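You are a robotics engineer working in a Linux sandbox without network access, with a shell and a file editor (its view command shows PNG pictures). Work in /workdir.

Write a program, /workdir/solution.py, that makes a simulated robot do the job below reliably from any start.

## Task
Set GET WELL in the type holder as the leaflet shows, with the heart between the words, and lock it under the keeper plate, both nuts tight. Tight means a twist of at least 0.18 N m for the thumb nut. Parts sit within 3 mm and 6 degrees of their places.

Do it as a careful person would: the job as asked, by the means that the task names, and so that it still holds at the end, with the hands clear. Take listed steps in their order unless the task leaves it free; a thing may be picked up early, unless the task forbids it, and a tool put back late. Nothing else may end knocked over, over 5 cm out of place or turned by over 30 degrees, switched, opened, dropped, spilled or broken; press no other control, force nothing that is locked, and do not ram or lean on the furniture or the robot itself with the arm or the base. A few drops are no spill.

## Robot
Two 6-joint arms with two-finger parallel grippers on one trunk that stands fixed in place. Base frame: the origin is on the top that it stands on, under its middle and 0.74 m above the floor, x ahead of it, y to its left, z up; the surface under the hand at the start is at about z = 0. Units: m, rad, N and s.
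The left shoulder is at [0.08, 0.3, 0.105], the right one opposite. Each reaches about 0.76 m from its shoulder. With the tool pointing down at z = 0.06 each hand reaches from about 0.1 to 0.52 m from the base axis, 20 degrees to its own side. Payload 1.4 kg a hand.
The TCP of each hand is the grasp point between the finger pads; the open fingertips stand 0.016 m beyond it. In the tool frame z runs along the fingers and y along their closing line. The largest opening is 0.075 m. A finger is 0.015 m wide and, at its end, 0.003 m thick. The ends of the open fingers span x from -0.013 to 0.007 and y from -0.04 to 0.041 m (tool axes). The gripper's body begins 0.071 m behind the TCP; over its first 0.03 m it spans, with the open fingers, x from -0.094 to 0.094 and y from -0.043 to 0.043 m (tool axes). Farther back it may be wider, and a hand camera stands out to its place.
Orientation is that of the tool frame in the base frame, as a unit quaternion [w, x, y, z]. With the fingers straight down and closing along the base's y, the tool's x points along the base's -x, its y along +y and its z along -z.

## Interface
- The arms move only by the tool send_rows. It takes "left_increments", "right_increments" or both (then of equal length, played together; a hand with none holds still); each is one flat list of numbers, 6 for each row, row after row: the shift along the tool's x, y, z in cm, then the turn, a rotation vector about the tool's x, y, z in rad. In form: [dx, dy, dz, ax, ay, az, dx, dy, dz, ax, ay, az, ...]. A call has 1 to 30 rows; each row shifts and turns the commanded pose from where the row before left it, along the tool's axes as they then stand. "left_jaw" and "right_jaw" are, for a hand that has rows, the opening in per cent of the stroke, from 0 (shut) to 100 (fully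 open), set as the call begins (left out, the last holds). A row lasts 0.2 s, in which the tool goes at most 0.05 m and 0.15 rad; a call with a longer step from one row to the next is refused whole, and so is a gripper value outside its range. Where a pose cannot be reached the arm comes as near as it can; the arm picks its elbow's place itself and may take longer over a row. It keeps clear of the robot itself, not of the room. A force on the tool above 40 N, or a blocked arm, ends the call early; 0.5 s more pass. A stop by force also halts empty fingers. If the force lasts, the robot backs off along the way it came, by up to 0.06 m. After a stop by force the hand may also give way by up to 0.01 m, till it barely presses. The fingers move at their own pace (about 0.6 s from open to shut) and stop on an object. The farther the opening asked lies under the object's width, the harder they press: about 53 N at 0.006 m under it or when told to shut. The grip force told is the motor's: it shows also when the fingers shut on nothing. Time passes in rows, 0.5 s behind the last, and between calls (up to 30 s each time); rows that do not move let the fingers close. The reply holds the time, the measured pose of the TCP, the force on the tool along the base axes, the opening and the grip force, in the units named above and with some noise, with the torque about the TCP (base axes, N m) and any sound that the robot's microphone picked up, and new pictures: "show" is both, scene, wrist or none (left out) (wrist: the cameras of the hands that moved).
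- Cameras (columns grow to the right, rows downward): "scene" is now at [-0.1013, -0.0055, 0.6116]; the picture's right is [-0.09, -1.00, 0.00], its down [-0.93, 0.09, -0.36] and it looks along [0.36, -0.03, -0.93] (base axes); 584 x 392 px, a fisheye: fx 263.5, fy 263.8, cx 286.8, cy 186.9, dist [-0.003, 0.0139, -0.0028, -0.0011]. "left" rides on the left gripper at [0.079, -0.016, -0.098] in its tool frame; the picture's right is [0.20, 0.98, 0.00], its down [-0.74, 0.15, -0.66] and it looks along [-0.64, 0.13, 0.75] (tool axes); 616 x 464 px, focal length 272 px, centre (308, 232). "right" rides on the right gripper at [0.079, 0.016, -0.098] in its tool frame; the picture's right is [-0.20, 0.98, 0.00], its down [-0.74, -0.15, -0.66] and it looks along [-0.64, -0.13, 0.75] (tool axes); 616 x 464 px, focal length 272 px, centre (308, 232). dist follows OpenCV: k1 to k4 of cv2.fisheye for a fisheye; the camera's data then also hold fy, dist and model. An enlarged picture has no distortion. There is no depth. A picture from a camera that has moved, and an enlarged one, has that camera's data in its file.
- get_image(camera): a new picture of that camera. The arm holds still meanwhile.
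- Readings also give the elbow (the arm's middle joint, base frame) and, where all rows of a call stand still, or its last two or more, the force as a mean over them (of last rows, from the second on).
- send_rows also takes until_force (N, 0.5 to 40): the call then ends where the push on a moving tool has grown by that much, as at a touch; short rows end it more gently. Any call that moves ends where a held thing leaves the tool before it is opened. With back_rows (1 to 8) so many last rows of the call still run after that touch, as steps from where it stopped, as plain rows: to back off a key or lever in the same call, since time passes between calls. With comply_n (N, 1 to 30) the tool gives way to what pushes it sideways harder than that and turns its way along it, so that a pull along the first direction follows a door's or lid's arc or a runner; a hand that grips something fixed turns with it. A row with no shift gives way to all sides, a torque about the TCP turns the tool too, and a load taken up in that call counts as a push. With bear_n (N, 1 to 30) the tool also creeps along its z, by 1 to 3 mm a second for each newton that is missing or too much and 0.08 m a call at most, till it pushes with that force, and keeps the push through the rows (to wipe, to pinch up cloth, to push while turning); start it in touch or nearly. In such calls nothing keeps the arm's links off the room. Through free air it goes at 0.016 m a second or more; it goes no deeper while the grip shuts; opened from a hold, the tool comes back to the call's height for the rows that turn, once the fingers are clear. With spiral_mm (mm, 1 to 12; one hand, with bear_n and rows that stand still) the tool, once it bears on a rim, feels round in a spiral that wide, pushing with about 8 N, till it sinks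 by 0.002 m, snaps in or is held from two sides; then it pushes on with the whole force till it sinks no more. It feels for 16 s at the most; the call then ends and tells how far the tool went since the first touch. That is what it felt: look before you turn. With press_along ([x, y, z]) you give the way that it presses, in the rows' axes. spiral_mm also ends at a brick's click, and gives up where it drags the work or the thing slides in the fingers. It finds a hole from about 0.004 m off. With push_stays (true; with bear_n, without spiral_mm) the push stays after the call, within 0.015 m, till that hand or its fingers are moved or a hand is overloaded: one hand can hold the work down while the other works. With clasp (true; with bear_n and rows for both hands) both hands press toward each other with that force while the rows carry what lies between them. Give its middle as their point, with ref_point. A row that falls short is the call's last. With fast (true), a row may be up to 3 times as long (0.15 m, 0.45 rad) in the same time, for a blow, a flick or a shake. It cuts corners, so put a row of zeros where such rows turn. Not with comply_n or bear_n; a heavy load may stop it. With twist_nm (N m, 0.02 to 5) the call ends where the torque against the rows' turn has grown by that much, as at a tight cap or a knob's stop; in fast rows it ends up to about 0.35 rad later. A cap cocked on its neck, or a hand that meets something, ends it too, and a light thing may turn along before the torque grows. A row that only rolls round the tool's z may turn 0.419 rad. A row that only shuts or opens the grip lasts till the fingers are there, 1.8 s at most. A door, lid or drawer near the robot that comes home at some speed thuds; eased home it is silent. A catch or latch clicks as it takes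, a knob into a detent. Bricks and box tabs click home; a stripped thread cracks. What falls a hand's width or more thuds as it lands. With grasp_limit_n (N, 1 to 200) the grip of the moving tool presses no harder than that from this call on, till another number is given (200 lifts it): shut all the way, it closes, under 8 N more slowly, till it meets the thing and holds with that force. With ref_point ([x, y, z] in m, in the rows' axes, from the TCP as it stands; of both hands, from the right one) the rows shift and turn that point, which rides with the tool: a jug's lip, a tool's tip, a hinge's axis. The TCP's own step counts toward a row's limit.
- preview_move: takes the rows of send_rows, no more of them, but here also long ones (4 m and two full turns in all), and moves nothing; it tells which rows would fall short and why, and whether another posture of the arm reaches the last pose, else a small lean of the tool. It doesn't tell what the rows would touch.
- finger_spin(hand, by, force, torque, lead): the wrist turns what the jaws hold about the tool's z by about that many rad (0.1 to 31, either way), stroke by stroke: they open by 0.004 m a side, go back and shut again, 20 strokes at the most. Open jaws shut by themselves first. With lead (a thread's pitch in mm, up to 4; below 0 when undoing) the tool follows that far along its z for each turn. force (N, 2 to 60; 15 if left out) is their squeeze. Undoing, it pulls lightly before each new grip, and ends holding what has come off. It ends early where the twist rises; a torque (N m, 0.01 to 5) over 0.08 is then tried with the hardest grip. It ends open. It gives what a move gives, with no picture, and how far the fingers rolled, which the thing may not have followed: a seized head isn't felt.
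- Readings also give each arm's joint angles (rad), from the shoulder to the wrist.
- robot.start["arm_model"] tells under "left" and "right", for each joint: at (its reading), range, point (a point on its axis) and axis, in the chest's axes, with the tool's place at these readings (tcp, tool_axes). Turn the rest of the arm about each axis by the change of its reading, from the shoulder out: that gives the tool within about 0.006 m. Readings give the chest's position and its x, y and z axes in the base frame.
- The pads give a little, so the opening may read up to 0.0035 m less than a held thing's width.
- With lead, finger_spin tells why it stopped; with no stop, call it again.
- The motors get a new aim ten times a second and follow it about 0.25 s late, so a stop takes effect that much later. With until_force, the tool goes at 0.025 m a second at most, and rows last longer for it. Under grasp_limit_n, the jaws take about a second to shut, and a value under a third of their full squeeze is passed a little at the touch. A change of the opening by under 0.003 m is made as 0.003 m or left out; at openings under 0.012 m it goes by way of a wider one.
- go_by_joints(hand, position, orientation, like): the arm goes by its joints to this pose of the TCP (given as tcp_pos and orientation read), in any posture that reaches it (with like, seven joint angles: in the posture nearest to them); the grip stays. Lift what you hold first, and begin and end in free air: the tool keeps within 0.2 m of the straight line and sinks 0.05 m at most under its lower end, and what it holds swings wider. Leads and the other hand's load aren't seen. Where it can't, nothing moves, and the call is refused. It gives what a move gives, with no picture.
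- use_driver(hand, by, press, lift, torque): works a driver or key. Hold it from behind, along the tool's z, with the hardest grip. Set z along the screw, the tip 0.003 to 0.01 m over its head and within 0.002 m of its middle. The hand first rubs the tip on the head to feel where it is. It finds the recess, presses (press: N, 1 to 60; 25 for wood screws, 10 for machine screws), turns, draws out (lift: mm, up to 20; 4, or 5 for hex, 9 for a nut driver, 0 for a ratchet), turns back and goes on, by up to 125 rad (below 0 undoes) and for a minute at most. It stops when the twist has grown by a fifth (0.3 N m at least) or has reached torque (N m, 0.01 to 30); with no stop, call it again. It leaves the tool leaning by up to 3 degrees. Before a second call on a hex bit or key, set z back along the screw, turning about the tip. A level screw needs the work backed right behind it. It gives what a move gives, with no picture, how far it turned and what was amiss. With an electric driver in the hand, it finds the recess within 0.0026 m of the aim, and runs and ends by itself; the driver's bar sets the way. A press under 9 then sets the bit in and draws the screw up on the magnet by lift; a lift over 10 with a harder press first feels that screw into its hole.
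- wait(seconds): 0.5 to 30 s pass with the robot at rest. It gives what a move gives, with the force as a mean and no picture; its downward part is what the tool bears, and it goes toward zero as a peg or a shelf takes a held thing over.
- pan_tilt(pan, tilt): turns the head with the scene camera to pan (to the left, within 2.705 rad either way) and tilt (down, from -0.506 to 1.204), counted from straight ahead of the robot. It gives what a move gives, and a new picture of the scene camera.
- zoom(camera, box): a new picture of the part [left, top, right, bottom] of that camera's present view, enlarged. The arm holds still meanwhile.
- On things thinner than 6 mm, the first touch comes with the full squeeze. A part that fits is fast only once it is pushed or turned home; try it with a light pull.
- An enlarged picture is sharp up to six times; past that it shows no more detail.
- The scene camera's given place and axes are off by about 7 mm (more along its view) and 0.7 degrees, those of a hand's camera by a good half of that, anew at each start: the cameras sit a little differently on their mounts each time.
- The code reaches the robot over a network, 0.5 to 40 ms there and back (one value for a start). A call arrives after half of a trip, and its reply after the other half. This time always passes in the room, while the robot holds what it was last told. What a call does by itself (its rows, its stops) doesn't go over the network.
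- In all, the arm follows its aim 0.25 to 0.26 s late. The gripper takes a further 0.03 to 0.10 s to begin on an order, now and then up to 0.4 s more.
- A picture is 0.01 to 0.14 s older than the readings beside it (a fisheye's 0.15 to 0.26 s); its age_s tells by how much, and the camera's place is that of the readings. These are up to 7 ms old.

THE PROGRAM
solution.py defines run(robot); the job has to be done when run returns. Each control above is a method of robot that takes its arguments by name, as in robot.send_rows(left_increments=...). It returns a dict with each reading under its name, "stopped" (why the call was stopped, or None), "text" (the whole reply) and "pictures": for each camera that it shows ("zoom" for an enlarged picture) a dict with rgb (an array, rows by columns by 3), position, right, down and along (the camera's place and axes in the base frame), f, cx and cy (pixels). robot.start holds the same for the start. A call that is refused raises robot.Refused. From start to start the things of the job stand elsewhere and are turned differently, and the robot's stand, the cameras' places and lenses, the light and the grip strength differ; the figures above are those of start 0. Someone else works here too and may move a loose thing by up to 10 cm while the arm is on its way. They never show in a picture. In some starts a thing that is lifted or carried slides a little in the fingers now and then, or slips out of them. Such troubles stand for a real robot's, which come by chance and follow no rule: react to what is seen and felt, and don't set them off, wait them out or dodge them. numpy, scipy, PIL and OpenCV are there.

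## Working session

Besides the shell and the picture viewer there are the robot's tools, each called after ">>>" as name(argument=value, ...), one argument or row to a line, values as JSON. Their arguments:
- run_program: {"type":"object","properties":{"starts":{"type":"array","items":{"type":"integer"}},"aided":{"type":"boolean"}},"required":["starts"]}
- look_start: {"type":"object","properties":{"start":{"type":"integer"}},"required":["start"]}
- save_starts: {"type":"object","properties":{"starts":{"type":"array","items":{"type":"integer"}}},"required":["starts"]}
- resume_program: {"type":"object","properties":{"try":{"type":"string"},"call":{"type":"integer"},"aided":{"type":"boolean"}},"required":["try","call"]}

Start 0 reads:
time: 0.0
left_tcp_pos: [0.3979, 0.2948, 0.1167]
left_orientation: [-0.002, -0.004, 1.0, -0.004]
left_force: [1.1, 0.0, -0.7]
left_ft_torque: [-0.01, 0.02, 0.02]
left_finger_gap: 0.075
left_gripper_force: 0.0
left_joint angles: [0.009, 0.433, 0.0, 1.332, 1.381, 1.562, 0.016]
left_elbow: [0.1911, 0.2989, 0.3449]
right_tcp_pos: [0.3978, -0.2942, 0.1245]
right_orientation: [-0.006, 0.003, 1.0, 0.005]
right_force: [-0.4, 0.3, 0.8]
right_ft_torque: [0.02, -0.02, 0.03]
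right_finger_gap: 0.075
right_gripper_force: 0.0
right_joint angles: [0.009, 0.443, 0.0, 1.285, 1.426, 1.56, 0.016]
right_elbow: [0.193, -0.2991, 0.3429]
chest position: [-0.0002, 0.0001, 0.105]
chest axes: [[1.0, 0.0, 0.0], [0.0, 1.0, 0.0], [0.0, 0.0, 1.0]]
head pan, tilt: [-0.093, 1.201]
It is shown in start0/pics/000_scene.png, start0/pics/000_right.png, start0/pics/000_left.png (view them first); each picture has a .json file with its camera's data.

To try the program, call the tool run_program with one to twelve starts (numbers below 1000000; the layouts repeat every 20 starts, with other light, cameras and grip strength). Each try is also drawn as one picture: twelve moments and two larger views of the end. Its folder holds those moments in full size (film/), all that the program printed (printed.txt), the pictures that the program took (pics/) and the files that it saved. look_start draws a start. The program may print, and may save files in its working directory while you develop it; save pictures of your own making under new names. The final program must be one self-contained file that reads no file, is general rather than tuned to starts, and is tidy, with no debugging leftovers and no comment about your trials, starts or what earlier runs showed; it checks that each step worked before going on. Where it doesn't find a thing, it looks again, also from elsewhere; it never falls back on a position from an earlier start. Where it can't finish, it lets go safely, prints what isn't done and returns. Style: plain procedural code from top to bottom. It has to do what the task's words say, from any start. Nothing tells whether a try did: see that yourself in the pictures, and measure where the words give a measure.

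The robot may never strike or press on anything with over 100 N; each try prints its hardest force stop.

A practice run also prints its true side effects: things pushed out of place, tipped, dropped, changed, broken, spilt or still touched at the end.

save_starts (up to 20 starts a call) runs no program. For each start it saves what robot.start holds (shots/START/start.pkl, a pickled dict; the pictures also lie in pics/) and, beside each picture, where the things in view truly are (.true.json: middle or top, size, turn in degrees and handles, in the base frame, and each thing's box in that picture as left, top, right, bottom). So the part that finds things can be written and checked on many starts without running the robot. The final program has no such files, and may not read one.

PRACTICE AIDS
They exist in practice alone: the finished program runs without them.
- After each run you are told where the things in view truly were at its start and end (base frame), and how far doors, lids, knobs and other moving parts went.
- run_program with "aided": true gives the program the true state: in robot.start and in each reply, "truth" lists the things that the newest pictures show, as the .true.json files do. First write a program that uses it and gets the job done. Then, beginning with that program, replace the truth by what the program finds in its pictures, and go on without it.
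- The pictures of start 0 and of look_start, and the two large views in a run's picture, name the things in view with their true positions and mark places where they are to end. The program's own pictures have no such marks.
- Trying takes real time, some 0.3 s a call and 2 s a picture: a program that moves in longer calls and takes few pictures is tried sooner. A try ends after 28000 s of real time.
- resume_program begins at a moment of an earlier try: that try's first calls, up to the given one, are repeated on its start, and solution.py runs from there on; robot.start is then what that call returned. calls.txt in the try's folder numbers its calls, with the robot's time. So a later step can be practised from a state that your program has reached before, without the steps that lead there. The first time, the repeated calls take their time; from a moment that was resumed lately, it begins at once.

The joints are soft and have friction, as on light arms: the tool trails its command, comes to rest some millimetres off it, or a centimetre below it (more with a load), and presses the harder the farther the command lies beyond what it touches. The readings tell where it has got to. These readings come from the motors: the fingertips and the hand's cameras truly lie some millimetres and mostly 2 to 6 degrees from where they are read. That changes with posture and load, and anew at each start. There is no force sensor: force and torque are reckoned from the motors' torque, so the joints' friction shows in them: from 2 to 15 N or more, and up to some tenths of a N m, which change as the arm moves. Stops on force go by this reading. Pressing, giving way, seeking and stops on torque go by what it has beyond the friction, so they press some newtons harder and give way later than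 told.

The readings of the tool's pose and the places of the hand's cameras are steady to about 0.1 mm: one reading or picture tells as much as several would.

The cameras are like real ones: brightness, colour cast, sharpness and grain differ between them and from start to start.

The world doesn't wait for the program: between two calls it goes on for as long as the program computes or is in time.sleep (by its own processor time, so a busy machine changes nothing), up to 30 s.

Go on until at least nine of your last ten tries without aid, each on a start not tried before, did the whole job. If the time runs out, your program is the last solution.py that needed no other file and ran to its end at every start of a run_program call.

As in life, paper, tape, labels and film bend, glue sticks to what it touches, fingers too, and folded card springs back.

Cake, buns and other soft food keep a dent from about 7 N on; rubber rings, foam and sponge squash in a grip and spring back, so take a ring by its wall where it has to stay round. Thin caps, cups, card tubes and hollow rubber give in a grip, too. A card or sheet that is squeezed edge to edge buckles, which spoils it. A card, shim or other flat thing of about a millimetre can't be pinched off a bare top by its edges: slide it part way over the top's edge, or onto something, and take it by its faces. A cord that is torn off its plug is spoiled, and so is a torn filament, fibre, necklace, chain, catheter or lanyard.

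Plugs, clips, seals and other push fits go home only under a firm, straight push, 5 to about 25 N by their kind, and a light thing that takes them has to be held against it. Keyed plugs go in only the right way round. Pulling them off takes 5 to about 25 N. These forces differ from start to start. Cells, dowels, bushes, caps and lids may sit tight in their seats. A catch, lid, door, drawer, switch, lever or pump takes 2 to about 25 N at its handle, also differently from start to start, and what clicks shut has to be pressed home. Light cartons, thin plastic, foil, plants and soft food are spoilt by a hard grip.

```bash
cd /workdir; ls -laR . | head -50; cat start0/pics/*.json; nproc; free -g; python3 -c "import cv2, numpy, scipy; print(cv2.__version__, numpy.__version__, scipy.__version__)"; pip list 2>/dev/null
```

```text
.:
total 16
drwxr-xr-x  4 agent agent 4096 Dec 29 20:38 .
drwxr-xr-x 22 root  root  4096 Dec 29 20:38 ..
drwxr-xr-x  2 agent agent 4096 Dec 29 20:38 pics
drwxr-xr-x  3 agent agent 4096 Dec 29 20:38 start0

./pics:
total 8
drwxr-xr-x 2 agent agent 4096 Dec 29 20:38 .
drwxr-xr-x 4 agent agent 4096 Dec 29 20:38 ..

./start0:
total 12
drwxr-xr-x 3 agent agent 4096 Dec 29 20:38 .
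drwxr-xr-x 4 agent agent 4096 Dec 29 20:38 ..
drwxr-xr-x 2 agent agent 4096 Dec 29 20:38 pics

./start0/pics:
total 1104
drwxr-xr-x 2 agent agent   4096 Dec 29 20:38 .
drwxr-xr-x 3 agent agent   4096 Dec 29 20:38 ..
-rw-r--r-- 1 agent agent    197 Jan  1  1970 000_left.json
-rw-r--r-- 1 agent agent 364388 Jan  1  1970 000_left.png
-rw-r--r-- 1 agent agent    200 Jan  1  1970 000_right.json
-rw-r--r-- 1 agent agent 419962 Jan  1  1970 000_right.png
-rw-r--r-- 1 agent agent    276 Jan  1  1970 000_scene.json
-rw-r--r-- 1 agent agent 321884 Jan  1  1970 000_scene.png
{"position": [0.3199, 0.2788, 0.2148], "right": [-0.2103, 0.9776, -0.0089], "down": [0.7392, 0.165, 0.653], "along": [0.6399, 0.1307, -0.7573], "f": 271.7, "cx": 308.0, "cy": 232.0, "age_s": 0.038}{"position": [0.3203, -0.2784, 0.2228], "right": [0.2078, 0.9781, 0.0082], "down": [0.7454, -0.1637, 0.6462], "along": [0.6334, -0.1281, -0.7632], "f": 271.7, "cx": 308.0, "cy": 232.0, "age_s": 0.014}{"position": [-0.1013, -0.0055, 0.6116], "right": [-0.0929, -0.9957, 0.0], "down": [-0.928, 0.0866, -0.3624], "along": [0.3608, -0.0337, -0.932], "f": 263.5, "cx": 286.8, "cy": 186.9, "fy": 263.8, "dist": [-0.003, 0.0139, -0.0028, -0.0011], "model": "fisheye", "age_s": 0.179}2
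               total        used        free      shared  buff/cache   available
Mem:               3           0           3           0           0           3
Swap:              0           0           0
4.12.0 2.3.5 1.16.1
```

View /workdir/start0/pics/000_scene.png

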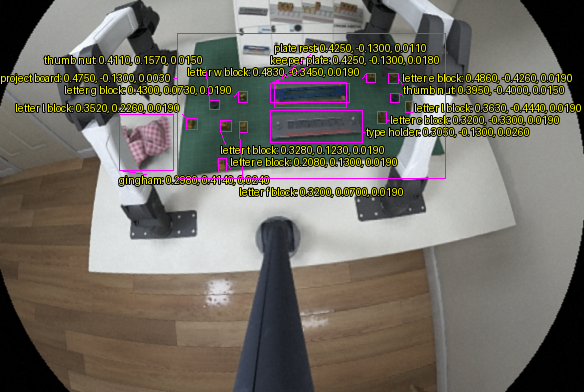

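View /workdir/start0/pics/000_left.png

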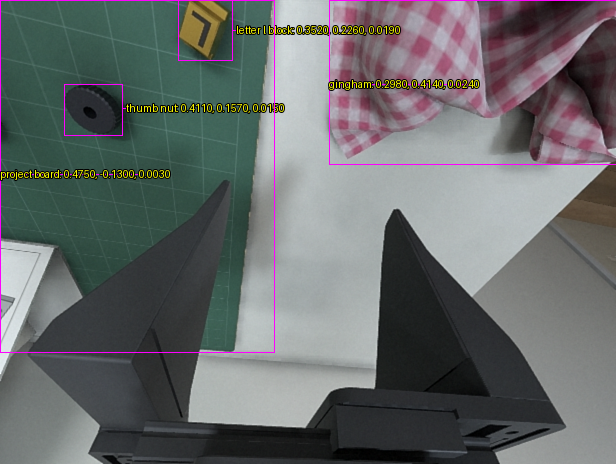

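View /workdir/start0/pics/000_right.png

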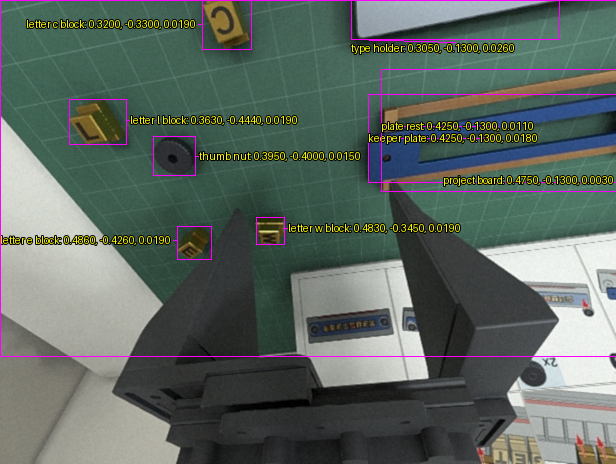

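>>> save_starts(
  starts=[0,1,2,3,4,5,6,7,8,9,10,11,12,13,14,15,16,17,18,19],
)

```text
shots/0: start.pkl, pics/000_scene.true.json, pics/000_right.true.json, pics/000_left.true.json
shots/1: start.pkl, pics/000_scene.true.json, pics/000_right.true.json, pics/000_left.true.json
shots/2: start.pkl, pics/000_scene.true.json, pics/000_right.true.json, pics/000_left.true.json
shots/3: start.pkl, pics/000_scene.true.json, pics/000_right.true.json, pics/000_left.true.json
shots/4: start.pkl, pics/000_scene.true.json, pics/000_right.true.json, pics/000_left.true.json
shots/5: start.pkl, pics/000_scene.true.json, pics/000_right.true.json, pics/000_left.true.json
shots/6: start.pkl, pics/000_scene.true.json, pics/000_right.true.json, pics/000_left.true.json
shots/7: start.pkl, pics/000_scene.true.json, pics/000_right.true.json, pics/000_left.true.json
shots/8: start.pkl, pics/000_scene.true.json, pics/000_right.true.json, pics/000_left.true.json
shots/9: start.pkl, pics/000_scene.true.json, pics/000_right.true.json, pics/000_left.true.json
shots/10: start.pkl, pics/000_scene.true.json, pics/000_right.true.json, pics/000_left.true.json
shots/11: start.pkl, pics/000_scene.true.json, pics/000_right.true.json, pics/000_left.true.json
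shots/12: start.pkl, pics/000_scene.true.json, pics/000_right.true.json, pics/000_left.true.json
shots/13: start.pkl, pics/000_scene.true.json, pics/000_right.true.json, pics/000_left.true.json
shots/14: start.pkl, pics/000_scene.true.json, pics/000_right.true.json, pics/000_left.true.json
shots/15: start.pkl, pics/000_scene.true.json, pics/000_right.true.json, pics/000_left.true.json
shots/16: start.pkl, pics/000_scene.true.json, pics/000_right.true.json, pics/000_left.true.json
shots/17: start.pkl, pics/000_scene.true.json, pics/000_right.true.json, pics/000_left.true.json
shots/18: start.pkl, pics/000_scene.true.json, pics/000_right.true.json, pics/000_left.true.json
shots/19: start.pkl, pics/000_scene.true.json, pics/000_right.true.json, pics/000_left.true.json
```

>>> look_start(
  start=1,
)

```text
time: 0.0
left_tcp_pos: [0.3982, 0.2938, 0.1171]
left_orientation: [-0.002, -0.003, 1.0, -0.007]
left_force: [0.1, 0.4, -0.3]
left_ft_torque: [0.0, 0.0, 0.0]
left_finger_gap: 0.075
left_gripper_force: 0.2
left_joint angles: [0.009, 0.433, 0.0, 1.328, 1.384, 1.557, 0.016]
left_elbow: [0.191, 0.2989, 0.3451]
right_tcp_pos: [0.3979, -0.2942, 0.125]
right_orientation: [-0.005, 0.001, 1.0, 0.005]
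right_force: [0.7, 0.1, 0.5]
right_ft_torque: [-0.02, 0.03, 0.02]
right_finger_gap: 0.075
right_gripper_force: 0.0
right_joint angles: [0.01, 0.442, 0.0, 1.285, 1.424, 1.56, 0.012]
right_elbow: [0.193, -0.2988, 0.3439]
chest position: [0.0, 0.0001, 0.105]
chest axes: [[1.0, 0.0, 0.0], [0.0, 1.0, 0.0], [0.0, 0.0, 1.0]]
head pan, tilt: [-0.286, 0.911]
pictures: runs/002_start1/pics/000_scene.png, runs/002_start1/pics/000_right.png, runs/002_start1/pics/000_left.png
```

```bash
cd /workdir; ls -R shots/0; cat shots/0/pics/000_scene.true.json; echo; python3 -c "
import pickle
d=pickle.load(open('shots/0/start.pkl','rb'))
for k,v in d.items():
    if k=='pictures':
        for c,p in v.items(): print(c,{a:(b.shape if a=='rgb' else b) for a,b in p.items()})
    else: print(k,repr(v))
"
```

```text
shots/0:
pics
start.pkl

shots/0/pics:
000_left.json
000_left.png
000_left.true.json
000_right.json
000_right.png
000_right.true.json
000_scene.json
000_scene.png
000_scene.true.json
{"time_s": 0.0, "things": [{"name": "type holder", "centre": [0.305, -0.13, 0.026], "size": [0.25, 0.074, 0.039], "yaw": -90.0, "tilt": 0, "foot_top_z": [0.006, 0.045], "box": [270, 110, 362, 142]}, {"name": "letter g block", "centre": [0.43, 0.073, 0.019], "size": [0.016, 0.026, 0.025], "yaw": 112.0, "tilt": 0, "foot_top_z": [0.006, 0.031], "box": [238, 91, 247, 102]}, {"name": "letter e block", "centre": [0.486, -0.426, 0.019], "size": [0.016, 0.026, 0.025], "yaw": 27.0, "tilt": 0, "foot_top_z": [0.006, 0.031], "box": [388, 73, 398, 83]}, {"name": "letter t block", "centre": [0.328, 0.123, 0.019], "size": [0.016, 0.026, 0.025], "yaw": 165.0, "tilt": 0, "foot_top_z": [0.006, 0.031], "box": [220, 120, 231, 131]}, {"name": "letter w block", "centre": [0.483, -0.345, 0.019], "size": [0.016, 0.026, 0.025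], "yaw": -10.0, "tilt": 0, "foot_top_z": [0.006, 0.031], "box": [366, 73, 375, 82]}, {"name": "letter e block", "centre": [0.208, 0.13, 0.019], "size": [0.016, 0.026, 0.025], "yaw": 97.0, "tilt": 0, "foot_top_z": [0.006, 0.031], "box": [218, 158, 226, 171]}, {"name": "letter l block", "centre": [0.363, -0.444, 0.019], "size": [0.016, 0.026, 0.025], "yaw": 90.0, "tilt": 0, "foot_top_z": [0.006, 0.031], "box": [405, 101, 413, 112]}, {"name": "letter l block", "centre": [0.352, 0.226, 0.019], "size": [0.016, 0.026, 0.025], "yaw": -111.0, "tilt": 0, "foot_top_z": [0.006, 0.031], "box": [186, 118, 197, 129]}, {"name": "keeper plate", "centre": [0.425, -0.13, 0.018], "size": [0.236, 0.04, 0.006], "yaw": -90.0, "tilt": 0, "foot_top_z": [0.015, 0.021], "box": [270, 83, 349, 102]}, {"name": "thumb nut", "centre": [0.411, 0.157, 0.015], "size": [0.028, 0.028, 0.018], "yaw": -37.0, "tilt": 0, "foot_top_z": [0.006, 0.024], "box": [209, 100, 219, 109]}, {"name": "thumb nut", "centre": [0.395, -0.4, 0.015], "size": [0.028, 0.028, 0.018], "yaw": -90.0, "tilt": 0, "foot_top_z": [0.006, 0.024], "box": [390, 93, 399, 102]}, {"name": "letter c block", "centre": [0.32, -0.33, 0.019], "size": [0.016, 0.026, 0.025], "yaw": -83.0, "tilt": 0, "foot_top_z": [0.006, 0.031], "box": [377, 111, 386, 123]}, {"name": "gingham", "centre": [0.298, 0.414, 0.024], "corners": [[0.198, 0.428, 0.001], [0.278, 0.29, 0.016], [0.417, 0.331, 0.001], [0.355, 0.504, 0.001]], "top_z": 0.068, "own_corners": [[0.328, 0.511, 0.003], [0.226, 0.451, 0.001], [0.268, 0.474, 0.027], [0.417, 0.331, 0.001]], "lies_open": 0.22, "box": [119, 114, 173, 170]}, {"name": "plate rest", "centre": [0.425, -0.13, 0.011], "size": [0.21, 0.07, 0.009], "yaw": -90.0, "tilt": 0, "foot_top_z": [0.006, 0.015], "box": [274, 82, 346, 107]}, {"name":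 "project board", "centre": [0.475, -0.13, 0.003], "size": [0.78, 0.57, 0.006], "yaw": -90.0, "tilt": 0, "foot_top_z": [0.0, 0.006], "box": [177, 33, 445, 178]}, {"name": "letter f block", "centre": [0.32, 0.07, 0.019], "size": [0.016, 0.026, 0.025], "yaw": -90.0, "tilt": 0, "foot_top_z": [0.006, 0.031], "box": [239, 121, 247, 132]}]}
stopped None
text 'time: 0.0\nleft_tcp_pos: [0.3979, 0.2948, 0.1167]\nleft_orientation: [-0.002, -0.004, 1.0, -0.004]\nleft_force: [1.1, 0.0, -0.7]\nleft_ft_torque: [-0.01, 0.02, 0.02]\nleft_finger_gap: 0.075\nleft_gripper_force: 0.0\nleft_joint angles: [0.009, 0.433, 0.0, 1.332, 1.381, 1.562, 0.016]\nleft_elbow: [0.1911, 0.2989, 0.3449]\nright_tcp_pos: [0.3978, -0.2942, 0.1245]\nright_orientation: [-0.006, 0.003, 1.0, 0.005]\nright_force: [-0.4, 0.3, 0.8]\nright_ft_torque: [0.02, -0.02, 0.03]\nright_finger_gap: 0.075\nright_gripper_force: 0.0\nright_joint angles: [0.009, 0.443, 0.0, 1.285, 1.426, 1.56, 0.016]\nright_elbow: [0.193, -0.2991, 0.3429]\nchest position: [-0.0002, 0.0001, 0.105]\nchest axes: [[1.0, 0.0, 0.0], [0.0, 1.0, 0.0], [0.0, 0.0, 1.0]]\nhead pan, tilt: [-0.093, 1.201]'
time 0.0
left_tcp_pos [0.3979, 0.2948, 0.1167]
left_orientation [-0.002, -0.004, 1.0, -0.004]
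left_force [1.1, 0.0, -0.7]
left_ft_torque [-0.01, 0.02, 0.02]
left_finger_gap 0.075
left_gripper_force 0.0
left_joint angles [0.009, 0.433, 0.0, 1.332, 1.381, 1.562, 0.016]
left_elbow [0.1911, 0.2989, 0.3449]
right_tcp_pos [0.3978, -0.2942, 0.1245]
right_orientation [-0.006, 0.003, 1.0, 0.005]
right_force [-0.4, 0.3, 0.8]
right_ft_torque [0.02, -0.02, 0.03]
right_finger_gap 0.075
right_gripper_force 0.0
right_joint angles [0.009, 0.443, 0.0, 1.285, 1.426, 1.56, 0.016]
right_elbow [0.193, -0.2991, 0.3429]
chest position [-0.0002, 0.0001, 0.105]
chest axes [[1.0, 0.0, 0.0], [0.0, 1.0, 0.0], [0.0, 0.0, 1.0]]
head pan, tilt [-0.093, 1.201]
scene {'position': array([-0.1013, -0.0055,  0.6116]), 'right': array([-0.0929, -0.9957,  0.    ]), 'down': array([-0.928 ,  0.0866, -0.3624]), 'along': array([ 0.3608, -0.0337, -0.932 ]), 'f': 263.5, 'cx': 286.8, 'cy': 186.9, 'fy': 263.8, 'dist': array([-0.003 ,  0.0139, -0.0028, -0.0011]), 'model': 'fisheye', 'age_s': 0.179, 'rgb': (392, 584, 3)}
right {'position': array([ 0.3203, -0.2784,  0.2228]), 'right': array([0.2078, 0.9781, 0.0082]), 'down': array([ 0.7454, -0.1637,  0.6462]), 'along': array([ 0.6334, -0.1281, -0.7632]), 'f': 271.7, 'cx': 308.0, 'cy': 232.0, 'age_s': 0.014, 'rgb': (464, 616, 3)}
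left {'position': array([0.3199, 0.2788, 0.2148]), 'right': array([-0.2103,  0.9776, -0.0089]), 'down': array([0.7392, 0.165 , 0.653 ]), 'along': array([ 0.6399,  0.1307, -0.7573]), 'f': 271.7, 'cx': 308.0, 'cy': 232.0, 'age_s': 0.038, 'rgb': (464, 616, 3)}
arm_model {'left': {'at': [0.0089, 0.43232, 0.0, 1.33099, 1.3809, 1.56155, 0.01518], 'range': [[-2.58309, 3.01942], [-1.53589, 2.05949], [0.0, 0.0], [0.03491, 3.05433], [-1.53589, 1.53589], [0.03491, 3.10669], [-2.05949, 2.05949]], 'point': [[0.06, 0.3, -0.0409], [0.08, 0.2998, 0.0], [0.08, 0.2998, 0.0], [0.1906, 0.2988, 0.2397], [0.4426, 0.2966, 0.2517], [0.4819, 0.2963, 0.1776], [0.4423, 0.2963, 0.1424]], 'axis': [[0.0, 0.0, -1.0], [0.0088, 1.0, 0.0], [0.0, 0.0, 0.0], [0.0088, 1.0, 0.0], [0.0088, 1.0, 0.0], [1.0, -0.0088, -0.0027], [0.0028, 0.0093, 1.0]], 'slides': [False, False, False, False, False, False, False], 'tcp': [0.3979, 0.2948, 0.0116], 'tool_axes': [[-1.0, -0.0064, 0.0029], [-0.0064, 0.9999, -0.0093], [-0.0028, -0.0093, -1.0]]}, 'right': {'at': [0.00942, 0.44366, 0.0, 1.28474, 1.42524, 1.55945, 0.01518], 'range': [[-2.58309, 3.01942], [-1.53589, 2.05949], [0.0, 0.0], [0.03491, 3.05433], [-1.53589, 1.53589], [0.03491, 3.10669], [-2.05949, 2.05949]], 'point': [[0.06, -0.3, -0.0409], [0.08, -0.2998, 0.0], [0.08, -0.2998, 0.0], [0.1933, -0.2987, 0.2385], [0.4447, -0.2964, 0.2593], [0.4833, -0.296, 0.1848], [0.4434, -0.296, 0.15]], 'axis': [[0.0, 0.0, 1.0], [-0.0094, 1.0, 0.0], [0.0, 0.0, 0.0], [-0.0094, 1.0, 0.0], [-0.0094, 1.0, 0.0], [-0.9999, -0.0094, 0.0119], [-0.012, 0.0112, -0.9999]], 'slides': [False, False, False, False, False, False, False], 'tcp': [0.3978, -0.2943, 0.0196], 'tool_axes': [[-0.9999, 0.0058, 0.0121], [0.0059, 0.9999, 0.0111], [-0.012, 0.0112, -0.9999]]}}
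```

View /workdir/runs/002_start1/pics/000_scene.png

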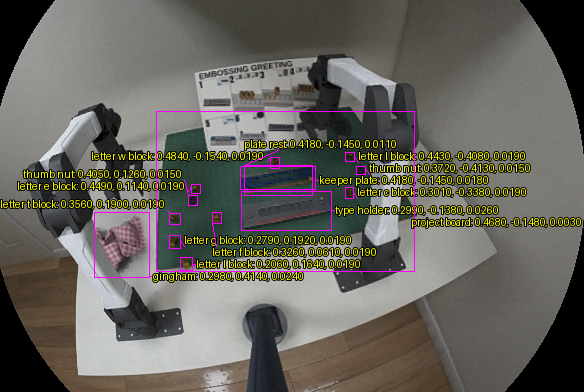

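```bash
cd /workdir; cat > tab.py <<'E'
import json,pickle
for s in range(20):
    th={}
    for c in ['scene','left','right']:
        for t in json.load(open(f'shots/{s}/pics/000_{c}.true.json'))['things']:
            th[(t['name'],tuple(t['centre']))]=t
    d=pickle.load(open(f'shots/{s}/start.pkl','rb'))
    print('---',s,d['head pan, tilt'],d['left_tcp_pos'],d['right_tcp_pos'],d['pictures']['scene']['position'])
    print('; '.join(f"{t['name'].replace('letter ','').replace(' block','')} {t['centre'][0]:.3f},{t['centre'][1]:.3f},{t.get('yaw')}"+(f" T{t['tilt']}" if t.get('tilt') else '') for k,t in sorted(th.items())))
E
python3 tab.py
cat > solution.py <<'E'
import numpy as np, cv2
def run(robot):
    r=robot.pan_tilt(pan=-0.18,tilt=0.85)
    print(r['text'])
    print(r.keys())
    for box in [[200,60,380,180],[200,60,297,125],[280,60,377,125],[200,110,297,175],[280,110,377,175],[230,170,360,257],[130,170,260,280],[340,150,470,260]]:
        r=robot.zoom(camera='scene',box=box)
        print(r['text'],{k:(v.shape if k=='rgb' else v) for k,v in r['pictures']['zoom'].items()})
E
```

```text
--- 0 [-0.093, 1.201] [0.3979, 0.2948, 0.1167] [0.3978, -0.2942, 0.1245] [-0.1013 -0.0055  0.6116]
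gingham 0.298,0.414,None; keeper plate 0.425,-0.130,-90.0; c 0.320,-0.330,-83.0; e 0.208,0.130,97.0; e 0.486,-0.426,27.0; f 0.320,0.070,-90.0; g 0.430,0.073,112.0; l 0.352,0.226,-111.0; l 0.363,-0.444,90.0; t 0.328,0.123,165.0; w 0.483,-0.345,-10.0; plate rest 0.425,-0.130,-90.0; project board 0.475,-0.130,-90.0; thumb nut 0.395,-0.400,-90.0; thumb nut 0.411,0.157,-37.0; type holder 0.305,-0.130,-90.0
--- 1 [-0.286, 0.911] [0.3982, 0.2938, 0.1171] [0.3979, -0.2942, 0.125] [-0.0832 -0.0227  0.6314]
gingham 0.298,0.414,None; keeper plate 0.418,-0.145,-94.0; c 0.301,-0.338,-87.0; e 0.383,-0.474,2.0; e 0.449,0.114,170.0; f 0.326,0.061,-94.0; g 0.279,0.192,57.0; l 0.206,0.164,105.0; l 0.443,-0.408,130.0; t 0.356,0.190,147.0; w 0.484,-0.154,26.0; plate rest 0.418,-0.145,-94.0; project board 0.468,-0.148,-94.0; thumb nut 0.372,-0.413,-94.0; thumb nut 0.405,0.126,-94.0; type holder 0.299,-0.138,-94.0
--- 2 [-0.197, 1.18] [0.3979, 0.2941, 0.1171] [0.3978, -0.2941, 0.1245] [-0.1007 -0.0118  0.6127]
gingham 0.298,0.464,None; heart 0.302,-0.433,-85.0; keeper plate 0.425,-0.080,-90.0; c 0.320,-0.280,-83.0; e 0.162,-0.291,30.0; e 0.214,0.174,-61.0; f 0.320,0.120,-90.0; g 0.163,0.115,-104.0; l 0.275,-0.373,-105.0; l 0.381,0.261,166.0; t 0.285,0.286,159.0; w 0.521,0.003,20.0; plate rest 0.425,-0.080,-90.0; thumb nut 0.395,-0.350,-90.0; thumb nut 0.395,0.190,-90.0; type holder 0.310,-0.066,-84.0
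--- 3 [0.052, 1.201] [0.3977, 0.2942, 0.1114] [0.3984, -0.2951, 0.1249] [-0.1012  0.0031  0.6116]
gingham 0.298,0.414,None; keeper plate 0.425,-0.130,-90.0; c 0.320,-0.330,-83.0; e 0.162,-0.464,-8.0; e 0.363,0.093,-1.0; f 0.320,0.070,-90.0; g 0.457,0.071,-130.0; l 0.242,0.057,-67.0; l 0.471,-0.393,176.0; t 0.423,0.211,-117.0; w 0.473,-0.320,-117.0; plate rest 0.425,-0.130,-90.0; project board 0.475,-0.130,-90.0; thumb nut 0.395,-0.400,-90.0; thumb nut 0.395,0.140,-90.0; type holder 0.305,-0.130,-90.0
--- 4 [0.0, 1.023] [0.3976, 0.2938, 0.1204] [0.3968, -0.2944, 0.1261] [-0.0875 -0.      0.6232]
gingham 0.298,0.414,None; keeper plate 0.425,-0.130,-90.0; leaflet 0.656,-0.130,-90.0; c 0.320,-0.330,-83.0; e 0.469,-0.409,58.0; e 0.474,0.190,-179.0; f 0.320,0.070,-90.0; g 0.369,0.229,49.0; l 0.502,0.084,16.0; t 0.411,0.083,51.0; w 0.412,-0.286,-171.0; plate rest 0.425,-0.130,-90.0; project board 0.475,-0.130,-90.0; thumb nut 0.395,0.140,-90.0; thumb nut 0.399,-0.389,39.0; type holder 0.305,-0.130,-90.0
--- 5 [-0.04, 0.819] [0.3976, 0.294, 0.1243] [0.3979, -0.2948, 0.1245] [-0.0747 -0.0034  0.6393]
gingham 0.298,0.314,None; heart 0.454,-0.537,-58.0; keeper plate 0.425,-0.230,-90.0; c 0.320,-0.430,-83.0; e 0.226,-0.513,111.0; e 0.323,-0.064,58.0; g 0.240,0.096,101.0; l 0.252,-0.032,118.0; l 0.354,-0.571,159.0; t 0.452,0.106,155.0; w 0.413,-0.374,73.0; plate rest 0.425,-0.230,-90.0; project board 0.475,-0.230,-90.0; thumb nut 0.395,-0.500,-90.0; thumb nut 0.395,0.040,-90.0; type holder 0.305,-0.230,-90.0
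--- 6 [-0.035, 1.143] [0.3951, 0.2945, 0.1182] [0.3983, -0.2941, 0.1247] [-0.0966 -0.0022  0.615 ]
gingham 0.298,0.314,None; keeper plate 0.425,-0.230,-90.0; leaflet 0.656,-0.230,-90.0; c 0.320,-0.430,-83.0; e 0.311,0.028,-165.0; f 0.320,-0.030,-90.0; g 0.124,0.055,87.0; l 0.269,-0.568,56.0; l 0.367,0.113,-138.0; t 0.201,0.103,128.0; w 0.486,-0.212,83.0; plate rest 0.425,-0.230,-90.0; project board 0.475,-0.230,-90.0; thumb nut 0.395,-0.500,-90.0; thumb nut 0.395,0.040,-90.0; type holder 0.294,-0.201,103.0
--- 7 [-0.344, 1.049] [0.3972, 0.2938, 0.1092] [0.3981, -0.2941, 0.1249] [-0.0936 -0.0237  0.6213]
gingham 0.298,0.414,None; heart 0.467,-0.420,-83.0; keeper plate 0.422,-0.136,-91.0; c 0.314,-0.335,-84.0; e 0.224,0.079,58.0; e 0.351,-0.498,-171.0; f 0.320,0.065,-91.0; g 0.196,0.183,-62.0; l 0.317,0.214,150.0; t 0.251,0.181,-80.0; w 0.502,-0.348,-86.0; plate rest 0.422,-0.136,-91.0; project board 0.472,-0.137,-91.0; thumb nut 0.376,0.151,41.0; thumb nut 0.380,-0.390,-47.0; type holder 0.302,-0.135,-91.0
--- 8 [-0.696, 1.201] [0.397, 0.2937, 0.1174] [0.3974, -0.2937, 0.1247] [-0.1148 -0.0377  0.6115]
gingham 0.298,0.414,None; keeper plate 0.425,-0.130,-90.0; leaflet 0.656,-0.130,-90.0; c 0.320,-0.330,-83.0; e 0.168,0.142,-30.0 T90; e 0.358,-0.463,-79.0; f 0.320,0.070,-90.0; g 0.194,0.214,112.0; l 0.324,0.023,-86.0; t 0.143,0.051,-54.0; w 0.500,-0.338,-147.0; plate rest 0.425,-0.130,-90.0; project board 0.475,-0.130,-90.0; thumb nut 0.395,-0.400,-90.0; thumb nut 0.395,0.140,-90.0; type holder 0.309,-0.176,-97.0
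--- 9 [0.257, 0.846] [0.3977, 0.2939, 0.117] [0.3978, -0.2944, 0.1247] [-0.079   0.0213  0.637 ]
gingham 0.298,0.514,None; heart 0.192,-0.298,-71.0; keeper plate 0.408,-0.037,-90.0; c 0.303,-0.237,-83.0; e 0.195,0.241,-35.0; e 0.248,-0.341,-53.0; f 0.304,0.163,-90.0; g 0.481,0.188,9.0; l 0.284,-0.395,168.0; l 0.395,0.288,-37.0; t 0.240,0.308,-27.0; w 0.498,-0.102,81.0; plate rest 0.408,-0.037,-90.0; thumb nut 0.379,0.233,-90.0; thumb nut 0.390,-0.316,-114.0; type holder 0.299,-0.056,93.0
--- 10 [-0.51, 0.82] [0.3966, 0.2942, 0.118] [0.398, -0.2944, 0.125] [-0.0856 -0.0415  0.6392]
gingham 0.248,0.414,None; keeper plate 0.373,-0.141,-89.0; leaflet 0.604,-0.136,-89.0; c 0.273,-0.343,-82.0; e 0.283,-0.428,-84.0; e 0.413,0.184,46.0; g 0.166,0.108,-9.0; l 0.312,0.187,-64.0; l 0.343,-0.469,159.0; t 0.124,0.146,-71.0 T31; w 0.469,-0.130,120.0; plate rest 0.373,-0.141,-89.0; project board 0.423,-0.140,-89.0; thumb nut 0.337,0.128,-89.0; thumb nut 0.349,-0.411,-89.0; type holder 0.236,-0.177,-82.0
--- 11 [-0.34, 1.201] [0.3972, 0.2941, 0.1168] [0.3974, -0.2947, 0.1245] [-0.1045 -0.0197  0.6115]
gingham 0.298,0.314,None; heart 0.110,-0.420,145.0; keeper plate 0.425,-0.230,-90.0; leaflet 0.656,-0.230,-90.0; c 0.320,-0.430,-83.0; e 0.365,0.002,-76.0; g 0.288,0.096,-166.0; l 0.107,-0.041,117.0; l 0.173,-0.458,49.0; t 0.324,-0.066,-141.0; w 0.462,-0.412,41.0; plate rest 0.425,-0.230,-90.0; project board 0.475,-0.230,-90.0; thumb nut 0.395,-0.500,-90.0; thumb nut 0.395,0.040,-90.0; type holder 0.305,-0.230,-90.0
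--- 12 [-0.688, 0.984] [0.3965, 0.2936, 0.1176] [0.398, -0.2946, 0.1252] [-0.1019 -0.0476  0.626 ]
gingham 0.248,0.264,None; heart 0.241,-0.581,86.0; keeper plate 0.375,-0.280,-90.0; leaflet 0.606,-0.280,-90.0; e 0.032,-0.471,-178.0; e 0.401,0.060,135.0; f 0.270,-0.080,-90.0; g 0.307,0.088,-165.0; l 0.127,-0.069,88.0 T16; l 0.292,-0.579,-23.0; t 0.188,0.004,-31.0; w 0.428,-0.491,-10.0; plate rest 0.375,-0.280,-90.0; project board 0.425,-0.280,-90.0; thumb nut 0.333,-0.018,163.0; type holder 0.255,-0.280,-90.0
--- 13 [-0.557, 1.201] [0.3973, 0.2936, 0.118] [0.3977, -0.2947, 0.1255] [-0.11   -0.0311  0.6115]
gingham 0.298,0.464,None; heart 0.228,-0.353,128.0; keeper plate 0.425,-0.080,-90.0; c 0.320,-0.280,-83.0; e 0.399,0.249,-18.0; f 0.320,0.120,-90.0; g 0.199,0.191,29.0; l 0.165,-0.279,-122.0; l 0.315,0.248,160.0; t 0.212,0.144,-96.0; w 0.466,-0.234,-89.0; plate rest 0.425,-0.080,-90.0; project board 0.475,-0.080,-90.0; thumb nut 0.395,-0.350,-90.0; thumb nut 0.395,0.190,-90.0; type holder 0.305,-0.080,-90.0
--- 14 [-0.086, 1.161] [0.3974, 0.2948, 0.1164] [0.3975, -0.2943, 0.1246] [-0.0982 -0.0053  0.6139]
gingham 0.298,0.414,None; heart 0.185,-0.486,-116.0; keeper plate 0.404,-0.139,-90.0; c 0.300,-0.340,-83.0; e 0.389,0.085,171.0; e 0.425,-0.475,-83.0; g 0.269,0.167,-84.0; l 0.236,0.083,170.0; l 0.345,-0.479,114.0; t 0.224,0.226,174.0; w 0.426,-0.285,176.0; plate rest 0.404,-0.139,-90.0; project board 0.454,-0.139,-90.0; thumb nut 0.367,-0.391,-100.0; thumb nut 0.372,0.131,-90.0; type holder 0.284,-0.140,-90.0
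--- 15 [-0.168, 1.201] [0.3975, 0.2942, 0.1172] [0.3975, -0.2958, 0.1252] [-0.102  -0.0098  0.6115]
gingham 0.298,0.414,None; heart 0.365,-0.468,139.0; keeper plate 0.407,-0.132,-90.0; c 0.300,-0.331,-83.0; e 0.191,0.163,-159.0; e 0.195,-0.335,65.0; g 0.186,0.070,78.0; l 0.413,-0.461,-34.0; l 0.438,0.079,-95.0; t 0.188,0.212,-27.0; w 0.500,-0.228,57.0; plate rest 0.407,-0.132,-90.0; project board 0.457,-0.132,-90.0; thumb nut 0.379,0.138,-90.0; thumb nut 0.394,-0.409,-69.0; type holder 0.287,-0.131,-90.0
--- 16 [-0.096, 0.972] [0.3969, 0.2935, 0.118] [0.3984, -0.2946, 0.1246] [-0.0844 -0.0073  0.6269]
gingham 0.298,0.414,None; heart 0.423,-0.475,-175.0; keeper plate 0.425,-0.130,-90.0; c 0.320,-0.330,-83.0; e 0.348,0.237,-101.0; f 0.320,0.070,-90.0; g 0.471,0.102,-175.0; l 0.152,0.052,-91.0; l 0.351,-0.486,129.0; t 0.178,0.176,-55.0 T15; w 0.364,-0.308,80.0; plate rest 0.425,-0.130,-90.0; project board 0.475,-0.130,-90.0; thumb nut 0.382,0.131,-122.0; thumb nut 0.395,-0.400,-90.0; type holder 0.288,-0.150,76.0
--- 17 [0.134, 0.71] [0.3948, 0.2941, 0.1185] [0.3971, -0.2942, 0.1253] [-0.0701  0.0121  0.6489]
gingham 0.298,0.414,None; heart 0.212,-0.386,-19.0; keeper plate 0.425,-0.130,-90.0; c 0.320,-0.330,-83.0; e 0.141,-0.321,174.0; e 0.450,0.090,-61.0; g 0.248,0.057,63.0; l 0.125,0.084,105.0; l 0.278,-0.382,-15.0; t 0.124,0.147,-57.0; w 0.451,-0.345,-148.0; plate rest 0.425,-0.130,-90.0; project board 0.475,-0.130,-90.0; thumb nut 0.377,0.135,167.0; thumb nut 0.395,-0.400,-90.0; type holder 0.305,-0.130,-90.0
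--- 18 [-0.443, 0.642] [0.3978, 0.2939, 0.1174] [0.3979, -0.2946, 0.1249] [-0.0754 -0.0401  0.6552]
gingham 0.298,0.514,None; heart 0.183,-0.256,51.0 T26; keeper plate 0.423,-0.045,-90.0; c 0.319,-0.246,-83.0; e 0.231,0.246,131.0; f 0.317,0.154,-90.0; g 0.294,0.247,145.0; l 0.408,-0.364,143.0; l 0.434,0.197,-30.0; t 0.247,0.198,164.0; w 0.466,-0.263,52.0; plate rest 0.423,-0.045,-90.0; project board 0.473,-0.045,-90.0; thumb nut 0.392,0.225,-90.0; thumb nut 0.394,-0.315,-90.0; type holder 0.303,-0.046,-90.0
--- 19 [-0.353, 1.063] [0.3976, 0.2939, 0.1181] [0.3979, -0.295, 0.126] [-0.0946 -0.0241  0.6204]
gingham 0.298,0.414,None; keeper plate 0.425,-0.130,-90.0; c 0.320,-0.330,-83.0; e 0.422,-0.471,-93.0; e 0.451,0.219,26.0; f 0.320,0.070,-90.0; g 0.293,0.176,-169.0; l 0.298,-0.411,27.0; l 0.386,0.207,-174.0; t 0.495,0.093,111.0; w 0.456,-0.319,7.0; plate rest 0.425,-0.130,-90.0; project board 0.475,-0.130,-90.0; thumb nut 0.395,-0.400,-90.0; thumb nut 0.395,0.140,-90.0; type holder 0.305,-0.130,-90.0
```

>>> run_program(
  starts=[0],
)

```text
start 0: the program ran to its end; ended at 2 s after 9 calls; force stops 0; side effects: none; picture: runs/003_start0/film.png
truly, at the start (base frame, m): type holder middle [0.305, -0.13, 0.026], turned -90.0 degrees; letter g block middle [0.43, 0.073, 0.019], turned 112.0 degrees; letter e block middle [0.486, -0.426, 0.019], turned 27.0 degrees; letter t block middle [0.328, 0.123, 0.019], turned 165.0 degrees; letter w block middle [0.483, -0.345, 0.019], turned -10.0 degrees; letter e block middle [0.208, 0.13, 0.019], turned 97.0 degrees; letter l block middle [0.363, -0.444, 0.019], turned 90.0 degrees; letter l block middle [0.352, 0.226, 0.019], turned -111.0 degrees; keeper plate middle [0.425, -0.13,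 0.018], turned -90.0 degrees; thumb nut middle [0.411, 0.157, 0.015], turned -37.0 degrees; thumb nut middle [0.395, -0.4, 0.015], turned -90.0 degrees; letter c block middle [0.32, -0.33, 0.019], turned -83.0 degrees; gingham middle [0.298, 0.414, 0.024], its own corners [[0.328, 0.511, 0.003], [0.226, 0.451, 0.001], [0.268, 0.474, 0.027], [0.417, 0.331, 0.001]], 22% lying open; plate rest middle [0.425, -0.13, 0.011], turned -90.0 degrees; project board middle [0.475, -0.13, 0.003], turned -90.0 degrees; letter f block middle [0.32, 0.07, 0.019], turned -90.0 degrees
truly, at the end (base frame, m): type holder middle [0.305, -0.13, 0.026], turned -90.0 degrees; letter g block middle [0.43, 0.073, 0.019], turned 112.0 degrees; letter e block middle [0.486, -0.426, 0.019], turned 27.0 degrees; letter t block middle [0.328, 0.123, 0.019], turned 165.0 degrees; letter w block middle [0.483, -0.345, 0.019], turned -10.0 degrees; letter e block middle [0.208, 0.13, 0.019], turned 97.0 degrees; letter l block middle [0.363, -0.444, 0.019], turned 90.0 degrees; letter l block middle [0.352, 0.226, 0.019], turned -111.0 degrees; keeper plate middle [0.425, -0.13, 0.018], turned -90.0 degrees; thumb nut middle [0.411, 0.157, 0.015], turned -37.0 degrees; thumb nut middle [0.395, -0.4, 0.015], turned -90.0 degrees; letter c block middle [0.32, -0.33, 0.019], turned -83.0 degrees; gingham middle [0.298, 0.414, 0.024], its own corners [[0.328, 0.511, 0.003], [0.226, 0.451, 0.001], [0.268, 0.474, 0.027], [0.417, 0.331, 0.001]], 22% lying open; plate rest middle [0.425, -0.13, 0.011], turned -90.0 degrees; project board middle [0.475, -0.13, 0.003], turned -90.0 degrees; letter f block middle [0.32, 0.07, 0.019], turned -90.0 degrees
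position', 'chest axes', 'head pan, tilt', 'pictures'])
2.86 times; it has an f, cx and cy of its own {'position': array([-0.0777, -0.0151,  0.6368]), 'right': array([-0.1799, -0.9837,  0.    ]), 'down': array([-0.7384,  0.1351, -0.6607]), 'along': array([ 0.6499, -0.1189, -0.7507]), 'f': 753.6, 'cx': 280.4, 'cy': 508.0, 'age_s': 0.162, 'rgb': (584, 584, 3)}
5.35 times; it has an f, cx and cy of its own {'position': array([-0.0777, -0.0151,  0.6369]), 'right': array([-0.1799, -0.9837,  0.    ]), 'down': array([-0.7384,  0.1351, -0.6607]), 'along': array([ 0.6499, -0.1189, -0.7507]), 'f': 1409.7, 'cx': 524.8, 'cy': 843.9, 'age_s': 0.165, 'rgb': (584, 584, 3)}
5.32 times; it has an f, cx and cy of its own {'position': array([-0.0777, -0.0151,  0.6369]), 'right': array([-0.1799, -0.9837,  0.    ]), 'down': array([-0.7384,  0.1351, -0.6607]), 'along': array([ 0.6499, -0.1189, -0.7506]), 'f': 1403.1, 'cx': 38.8, 'cy': 842.7, 'age_s': 0.182, 'rgb': (584, 584, 3)}
5.65 times; it has an f, cx and cy of its own {'position': array([-0.0777, -0.0151,  0.6369]), 'right': array([-0.1799, -0.9837,  0.    ]), 'down': array([-0.7384,  0.1351, -0.6607]), 'along': array([ 0.6499, -0.1189, -0.7506]), 'f': 1488.5, 'cx': 524.4, 'cy': 557.7, 'age_s': 0.165, 'rgb': (584, 584, 3)}
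5.62 times; it has an f, cx and cy of its own {'position': array([-0.0777, -0.0151,  0.6369]), 'right': array([-0.1799, -0.9837,  0.    ]), 'down': array([-0.7384,  0.1351, -0.6607]), 'along': array([ 0.6499, -0.1189, -0.7506]), 'f': 1481.1, 'cx': 39.5, 'cy': 557.2, 'age_s': 0.168, 'rgb': (584, 584, 3)}
4.29 times; it has an f, cx and cy of its own {'position': array([-0.0777, -0.0151,  0.6369]), 'right': array([-0.1799, -0.9837,  0.    ]), 'down': array([-0.7384,  0.1351, -0.6607]), 'along': array([ 0.6499, -0.1189, -0.7506]), 'f': 1129.3, 'cx': 253.6, 'cy': 171.0, 'age_s': 0.162, 'rgb': (584, 584, 3)}
3.64 times; it has an f, cx and cy of its own {'position': array([-0.0777, -0.0151,  0.6369]), 'right': array([-0.1799, -0.9837,  0.    ]), 'down': array([-0.7384,  0.1351, -0.6607]), 'along': array([ 0.6499, -0.1189, -0.7506]), 'f': 959.4, 'cx': 682.1, 'cy': 124.5, 'age_s': 0.188, 'rgb': (584, 584, 3)}
3.38 times; it has an f, cx and cy of its own {'position': array([-0.0777, -0.0151,  0.6369]), 'right': array([-0.1799, -0.9837,  0.    ]), 'down': array([-0.7384,  0.1351, -0.6607]), 'along': array([ 0.6499, -0.1189, -0.7506]), 'f': 891.5, 'cx': -183.1, 'cy': 214.5, 'age_s': 0.182, 'rgb': (584, 584, 3)}
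```

```bash
cd /workdir; ls -R runs/003_start0 | head -60; cat runs/003_start0/calls.txt; head -30 runs/003_start0/printed.txt
```

```text
runs/003_start0:
calls.txt
film
film.png
pics
printed.txt
solution.py

runs/003_start0/film:
00_0s.png
01_0s.png
02_0s.png
03_1s.png
04_1s.png
05_1s.png
06_1s.png
07_1s.png
08_1s.png
09_2s.png
10_2s.png
11_2s.png

runs/003_start0/pics:
000_left.json
000_left.png
000_right.json
000_right.png
000_scene.json
000_scene.png
001_scene.json
001_scene.png
002_zoom.json
002_zoom.png
003_zoom.json
003_zoom.png
004_zoom.json
004_zoom.png
005_zoom.json
005_zoom.png
006_zoom.json
006_zoom.png
007_zoom.json
007_zoom.png
008_zoom.json
008_zoom.png
009_zoom.json
009_zoom.png
1 1.3 s pan_tilt
2 1.4 s zoom
3 1.4 s zoom
4 1.5 s zoom
5 1.5 s zoom
6 1.6 s zoom
7 1.6 s zoom
8 1.7 s zoom
9 1.8 s zoom
time: 1.3
left_tcp_pos: [0.398, 0.2946, 0.1167]
left_orientation: [-0.001, -0.003, 1.0, -0.004]
left_force: [-0.3, 0.3, -0.5]
left_ft_torque: [0.0, 0.02, -0.01]
left_finger_gap: 0.075
left_gripper_force: 0.1
left_joint angles: [0.009, 0.433, 0.0, 1.332, 1.381, 1.562, 0.016]
left_elbow: [0.1911, 0.2989, 0.3449]
right_tcp_pos: [0.3978, -0.2939, 0.1244]
right_orientation: [-0.006, 0.003, 1.0, 0.006]
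right_force: [-0.3, 0.1, 0.1]
right_ft_torque: [0.02, 0.04, -0.02]
right_finger_gap: 0.075
right_gripper_force: 0.0
right_joint angles: [0.01, 0.443, 0.0, 1.285, 1.424, 1.559, 0.016]
right_elbow: [0.193, -0.2991, 0.3429]
chest position: [-0.0002, 0.0001, 0.105]
chest axes: [[1.0, 0.0, 0.0], [0.0, 1.0, 0.0], [0.0, 0.0, 1.0]]
head pan, tilt: [-0.182, 0.85]
dict_keys(['stopped', 'text', 'time', 'left_tcp_pos', 'left_orientation', 'left_force', 'left_ft_torque', 'left_finger_gap', 'left_gripper_force', 'left_joint angles', 'left_elbow', 'right_tcp_pos', 'right_orientation', 'right_force', 'right_ft_torque', 'right_finger_gap', 'right_gripper_force', 'right_joint angles', 'right_elbow', 'chest position', 'chest axes', 'head pan, tilt', 'pictures'])
2.86 times; it has an f, cx and cy of its own {'position': array([-0.0777, -0.0151,  0.6368]), 'right': array([-0.1799, -0.9837,  0.    ]), 'down': array([-0.7384,  0.1351, -0.6607]), 'along': array([ 0.6499, -0.1189, -0.7507]), 'f': 753.6, 'cx': 280.4, 'cy': 508.0, 'age_s': 0.162, 'rgb': (584, 584, 3)}
5.35 times; it has an f, cx and cy of its own {'position': array([-0.0777, -0.0151,  0.6369]), 'right': array([-0.1799, -0.9837,  0.    ]), 'down': array([-0.7384,  0.1351, -0.6607]), 'along': array([ 0.6499, -0.1189, -0.7507]), 'f': 1409.7, 'cx': 524.8, 'cy': 843.9, 'age_s': 0.165, 'rgb': (584, 584, 3)}
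5.32 times; it has an f, cx and cy of its own {'position': array([-0.0777, -0.0151,  0.6369]), 'right': array([-0.1799, -0.9837,  0.    ]), 'down': array([-0.7384,  0.1351, -0.6607]), 'along': array([ 0.6499, -0.1189, -0.7506]), 'f': 1403.1, 'cx': 38.8, 'cy': 842.7, 'age_s': 0.182, 'rgb': (584, 584, 3)}
5.65 times; it has an f, cx and cy of its own {'position': array([-0.0777, -0.0151,  0.6369]), 'right': array([-0.1799, -0.9837,  0.    ]), 'down': array([-0.7384,  0.1351, -0.6607]), 'along': array([ 0.6499, -0.1189, -0.7506]), 'f': 1488.5, 'cx': 524.4, 'cy': 557.7, 'age_s': 0.165, 'rgb': (584, 584, 3)}
5.62 times; it has an f, cx and cy of its own {'position': array([-0.0777, -0.0151,  0.6369]), 'right': array([-0.1799, -0.9837,  0.    ]), 'down': array([-0.7384,  0.1351, -0.6607]), 'along': array([ 0.6499, -0.1189, -0.7506]), 'f': 1481.1, 'cx': 39.5, 'cy': 557.2, 'age_s': 0.168, 'rgb': (584, 584, 3)}
4.29 times; it has an f, cx and cy of its own {'position': array([-0.0777, -0.0151,  0.6369]), 'right': array([-0.1799, -0.9837,  0.    ]), 'down': array([-0.7384,  0.1351, -0.6607]), 'along': array([ 0.6499, -0.1189, -0.7506]), 'f': 1129.3, 'cx': 253.6, 'cy': 171.0, 'age_s': 0.162, 'rgb': (584, 584, 3)}
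3.64 times; it has an f, cx and cy of its own {'position': array([-0.0777, -0.0151,  0.6369]), 'right': array([-0.1799, -0.9837,  0.    ]), 'down': array([-0.7384,  0.1351, -0.6607]), 'along': array([ 0.6499, -0.1189, -0.7506]), 'f': 959.4, 'cx': 682.1, 'cy': 124.5, 'age_s': 0.188, 'rgb': (584, 584, 3)}
3.38 times; it has an f, cx and cy of its own {'position': array([-0.0777, -0.0151,  0.6369]), 'right': array([-0.1799, -0.9837,  0.    ]), 'down': array([-0.7384,  0.1351, -0.6607]), 'along': array([ 0.6499, -0.1189, -0.7506]), 'f': 891.5, 'cx': -183.1, 'cy': 214.5, 'age_s': 0.182, 'rgb': (584, 584, 3)}
```

View /workdir/runs/003_start0/pics/002_zoom.png

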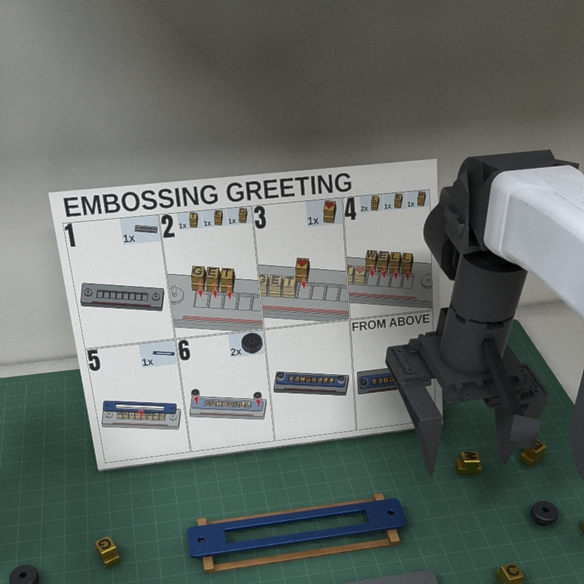

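```bash
cd /workdir; cat > mont.py <<'E'
import sys,cv2,numpy as np
def mont(files,out,cols=2,scale=1.0):
    ims=[cv2.imread(f) if isinstance(f,str) else f for f in files]
    h=max(i.shape[0] for i in ims);w=max(i.shape[1] for i in ims)
    rows=(len(ims)+cols-1)//cols
    M=np.zeros((rows*h,cols*w,3),np.uint8)
    for k,i in enumerate(ims):
        if i.ndim==2: i=cv2.cvtColor(i,cv2.COLOR_GRAY2BGR)
        M[k//cols*h:k//cols*h+i.shape[0],k%cols*w:k%cols*w+i.shape[1]]=i
    if scale!=1: M=cv2.resize(M,None,fx=scale,fy=scale,interpolation=cv2.INTER_AREA if scale<1 else cv2.INTER_CUBIC)
    cv2.imwrite(out,M)
if __name__=='__main__':
    mont(sys.argv[4:],sys.argv[1],int(sys.argv[2]),float(sys.argv[3]))
E
cd runs/003_start0/pics; python3 /workdir/mont.py /tmp/a.png 2 1 003_zoom.png 004_zoom.png 005_zoom.png 006_zoom.png;  python3 /workdir/mont.py /tmp/b.png 2 1 001_scene.png 007_zoom.png 008_zoom.png 009_zoom.png
```

```text
(no output)
```

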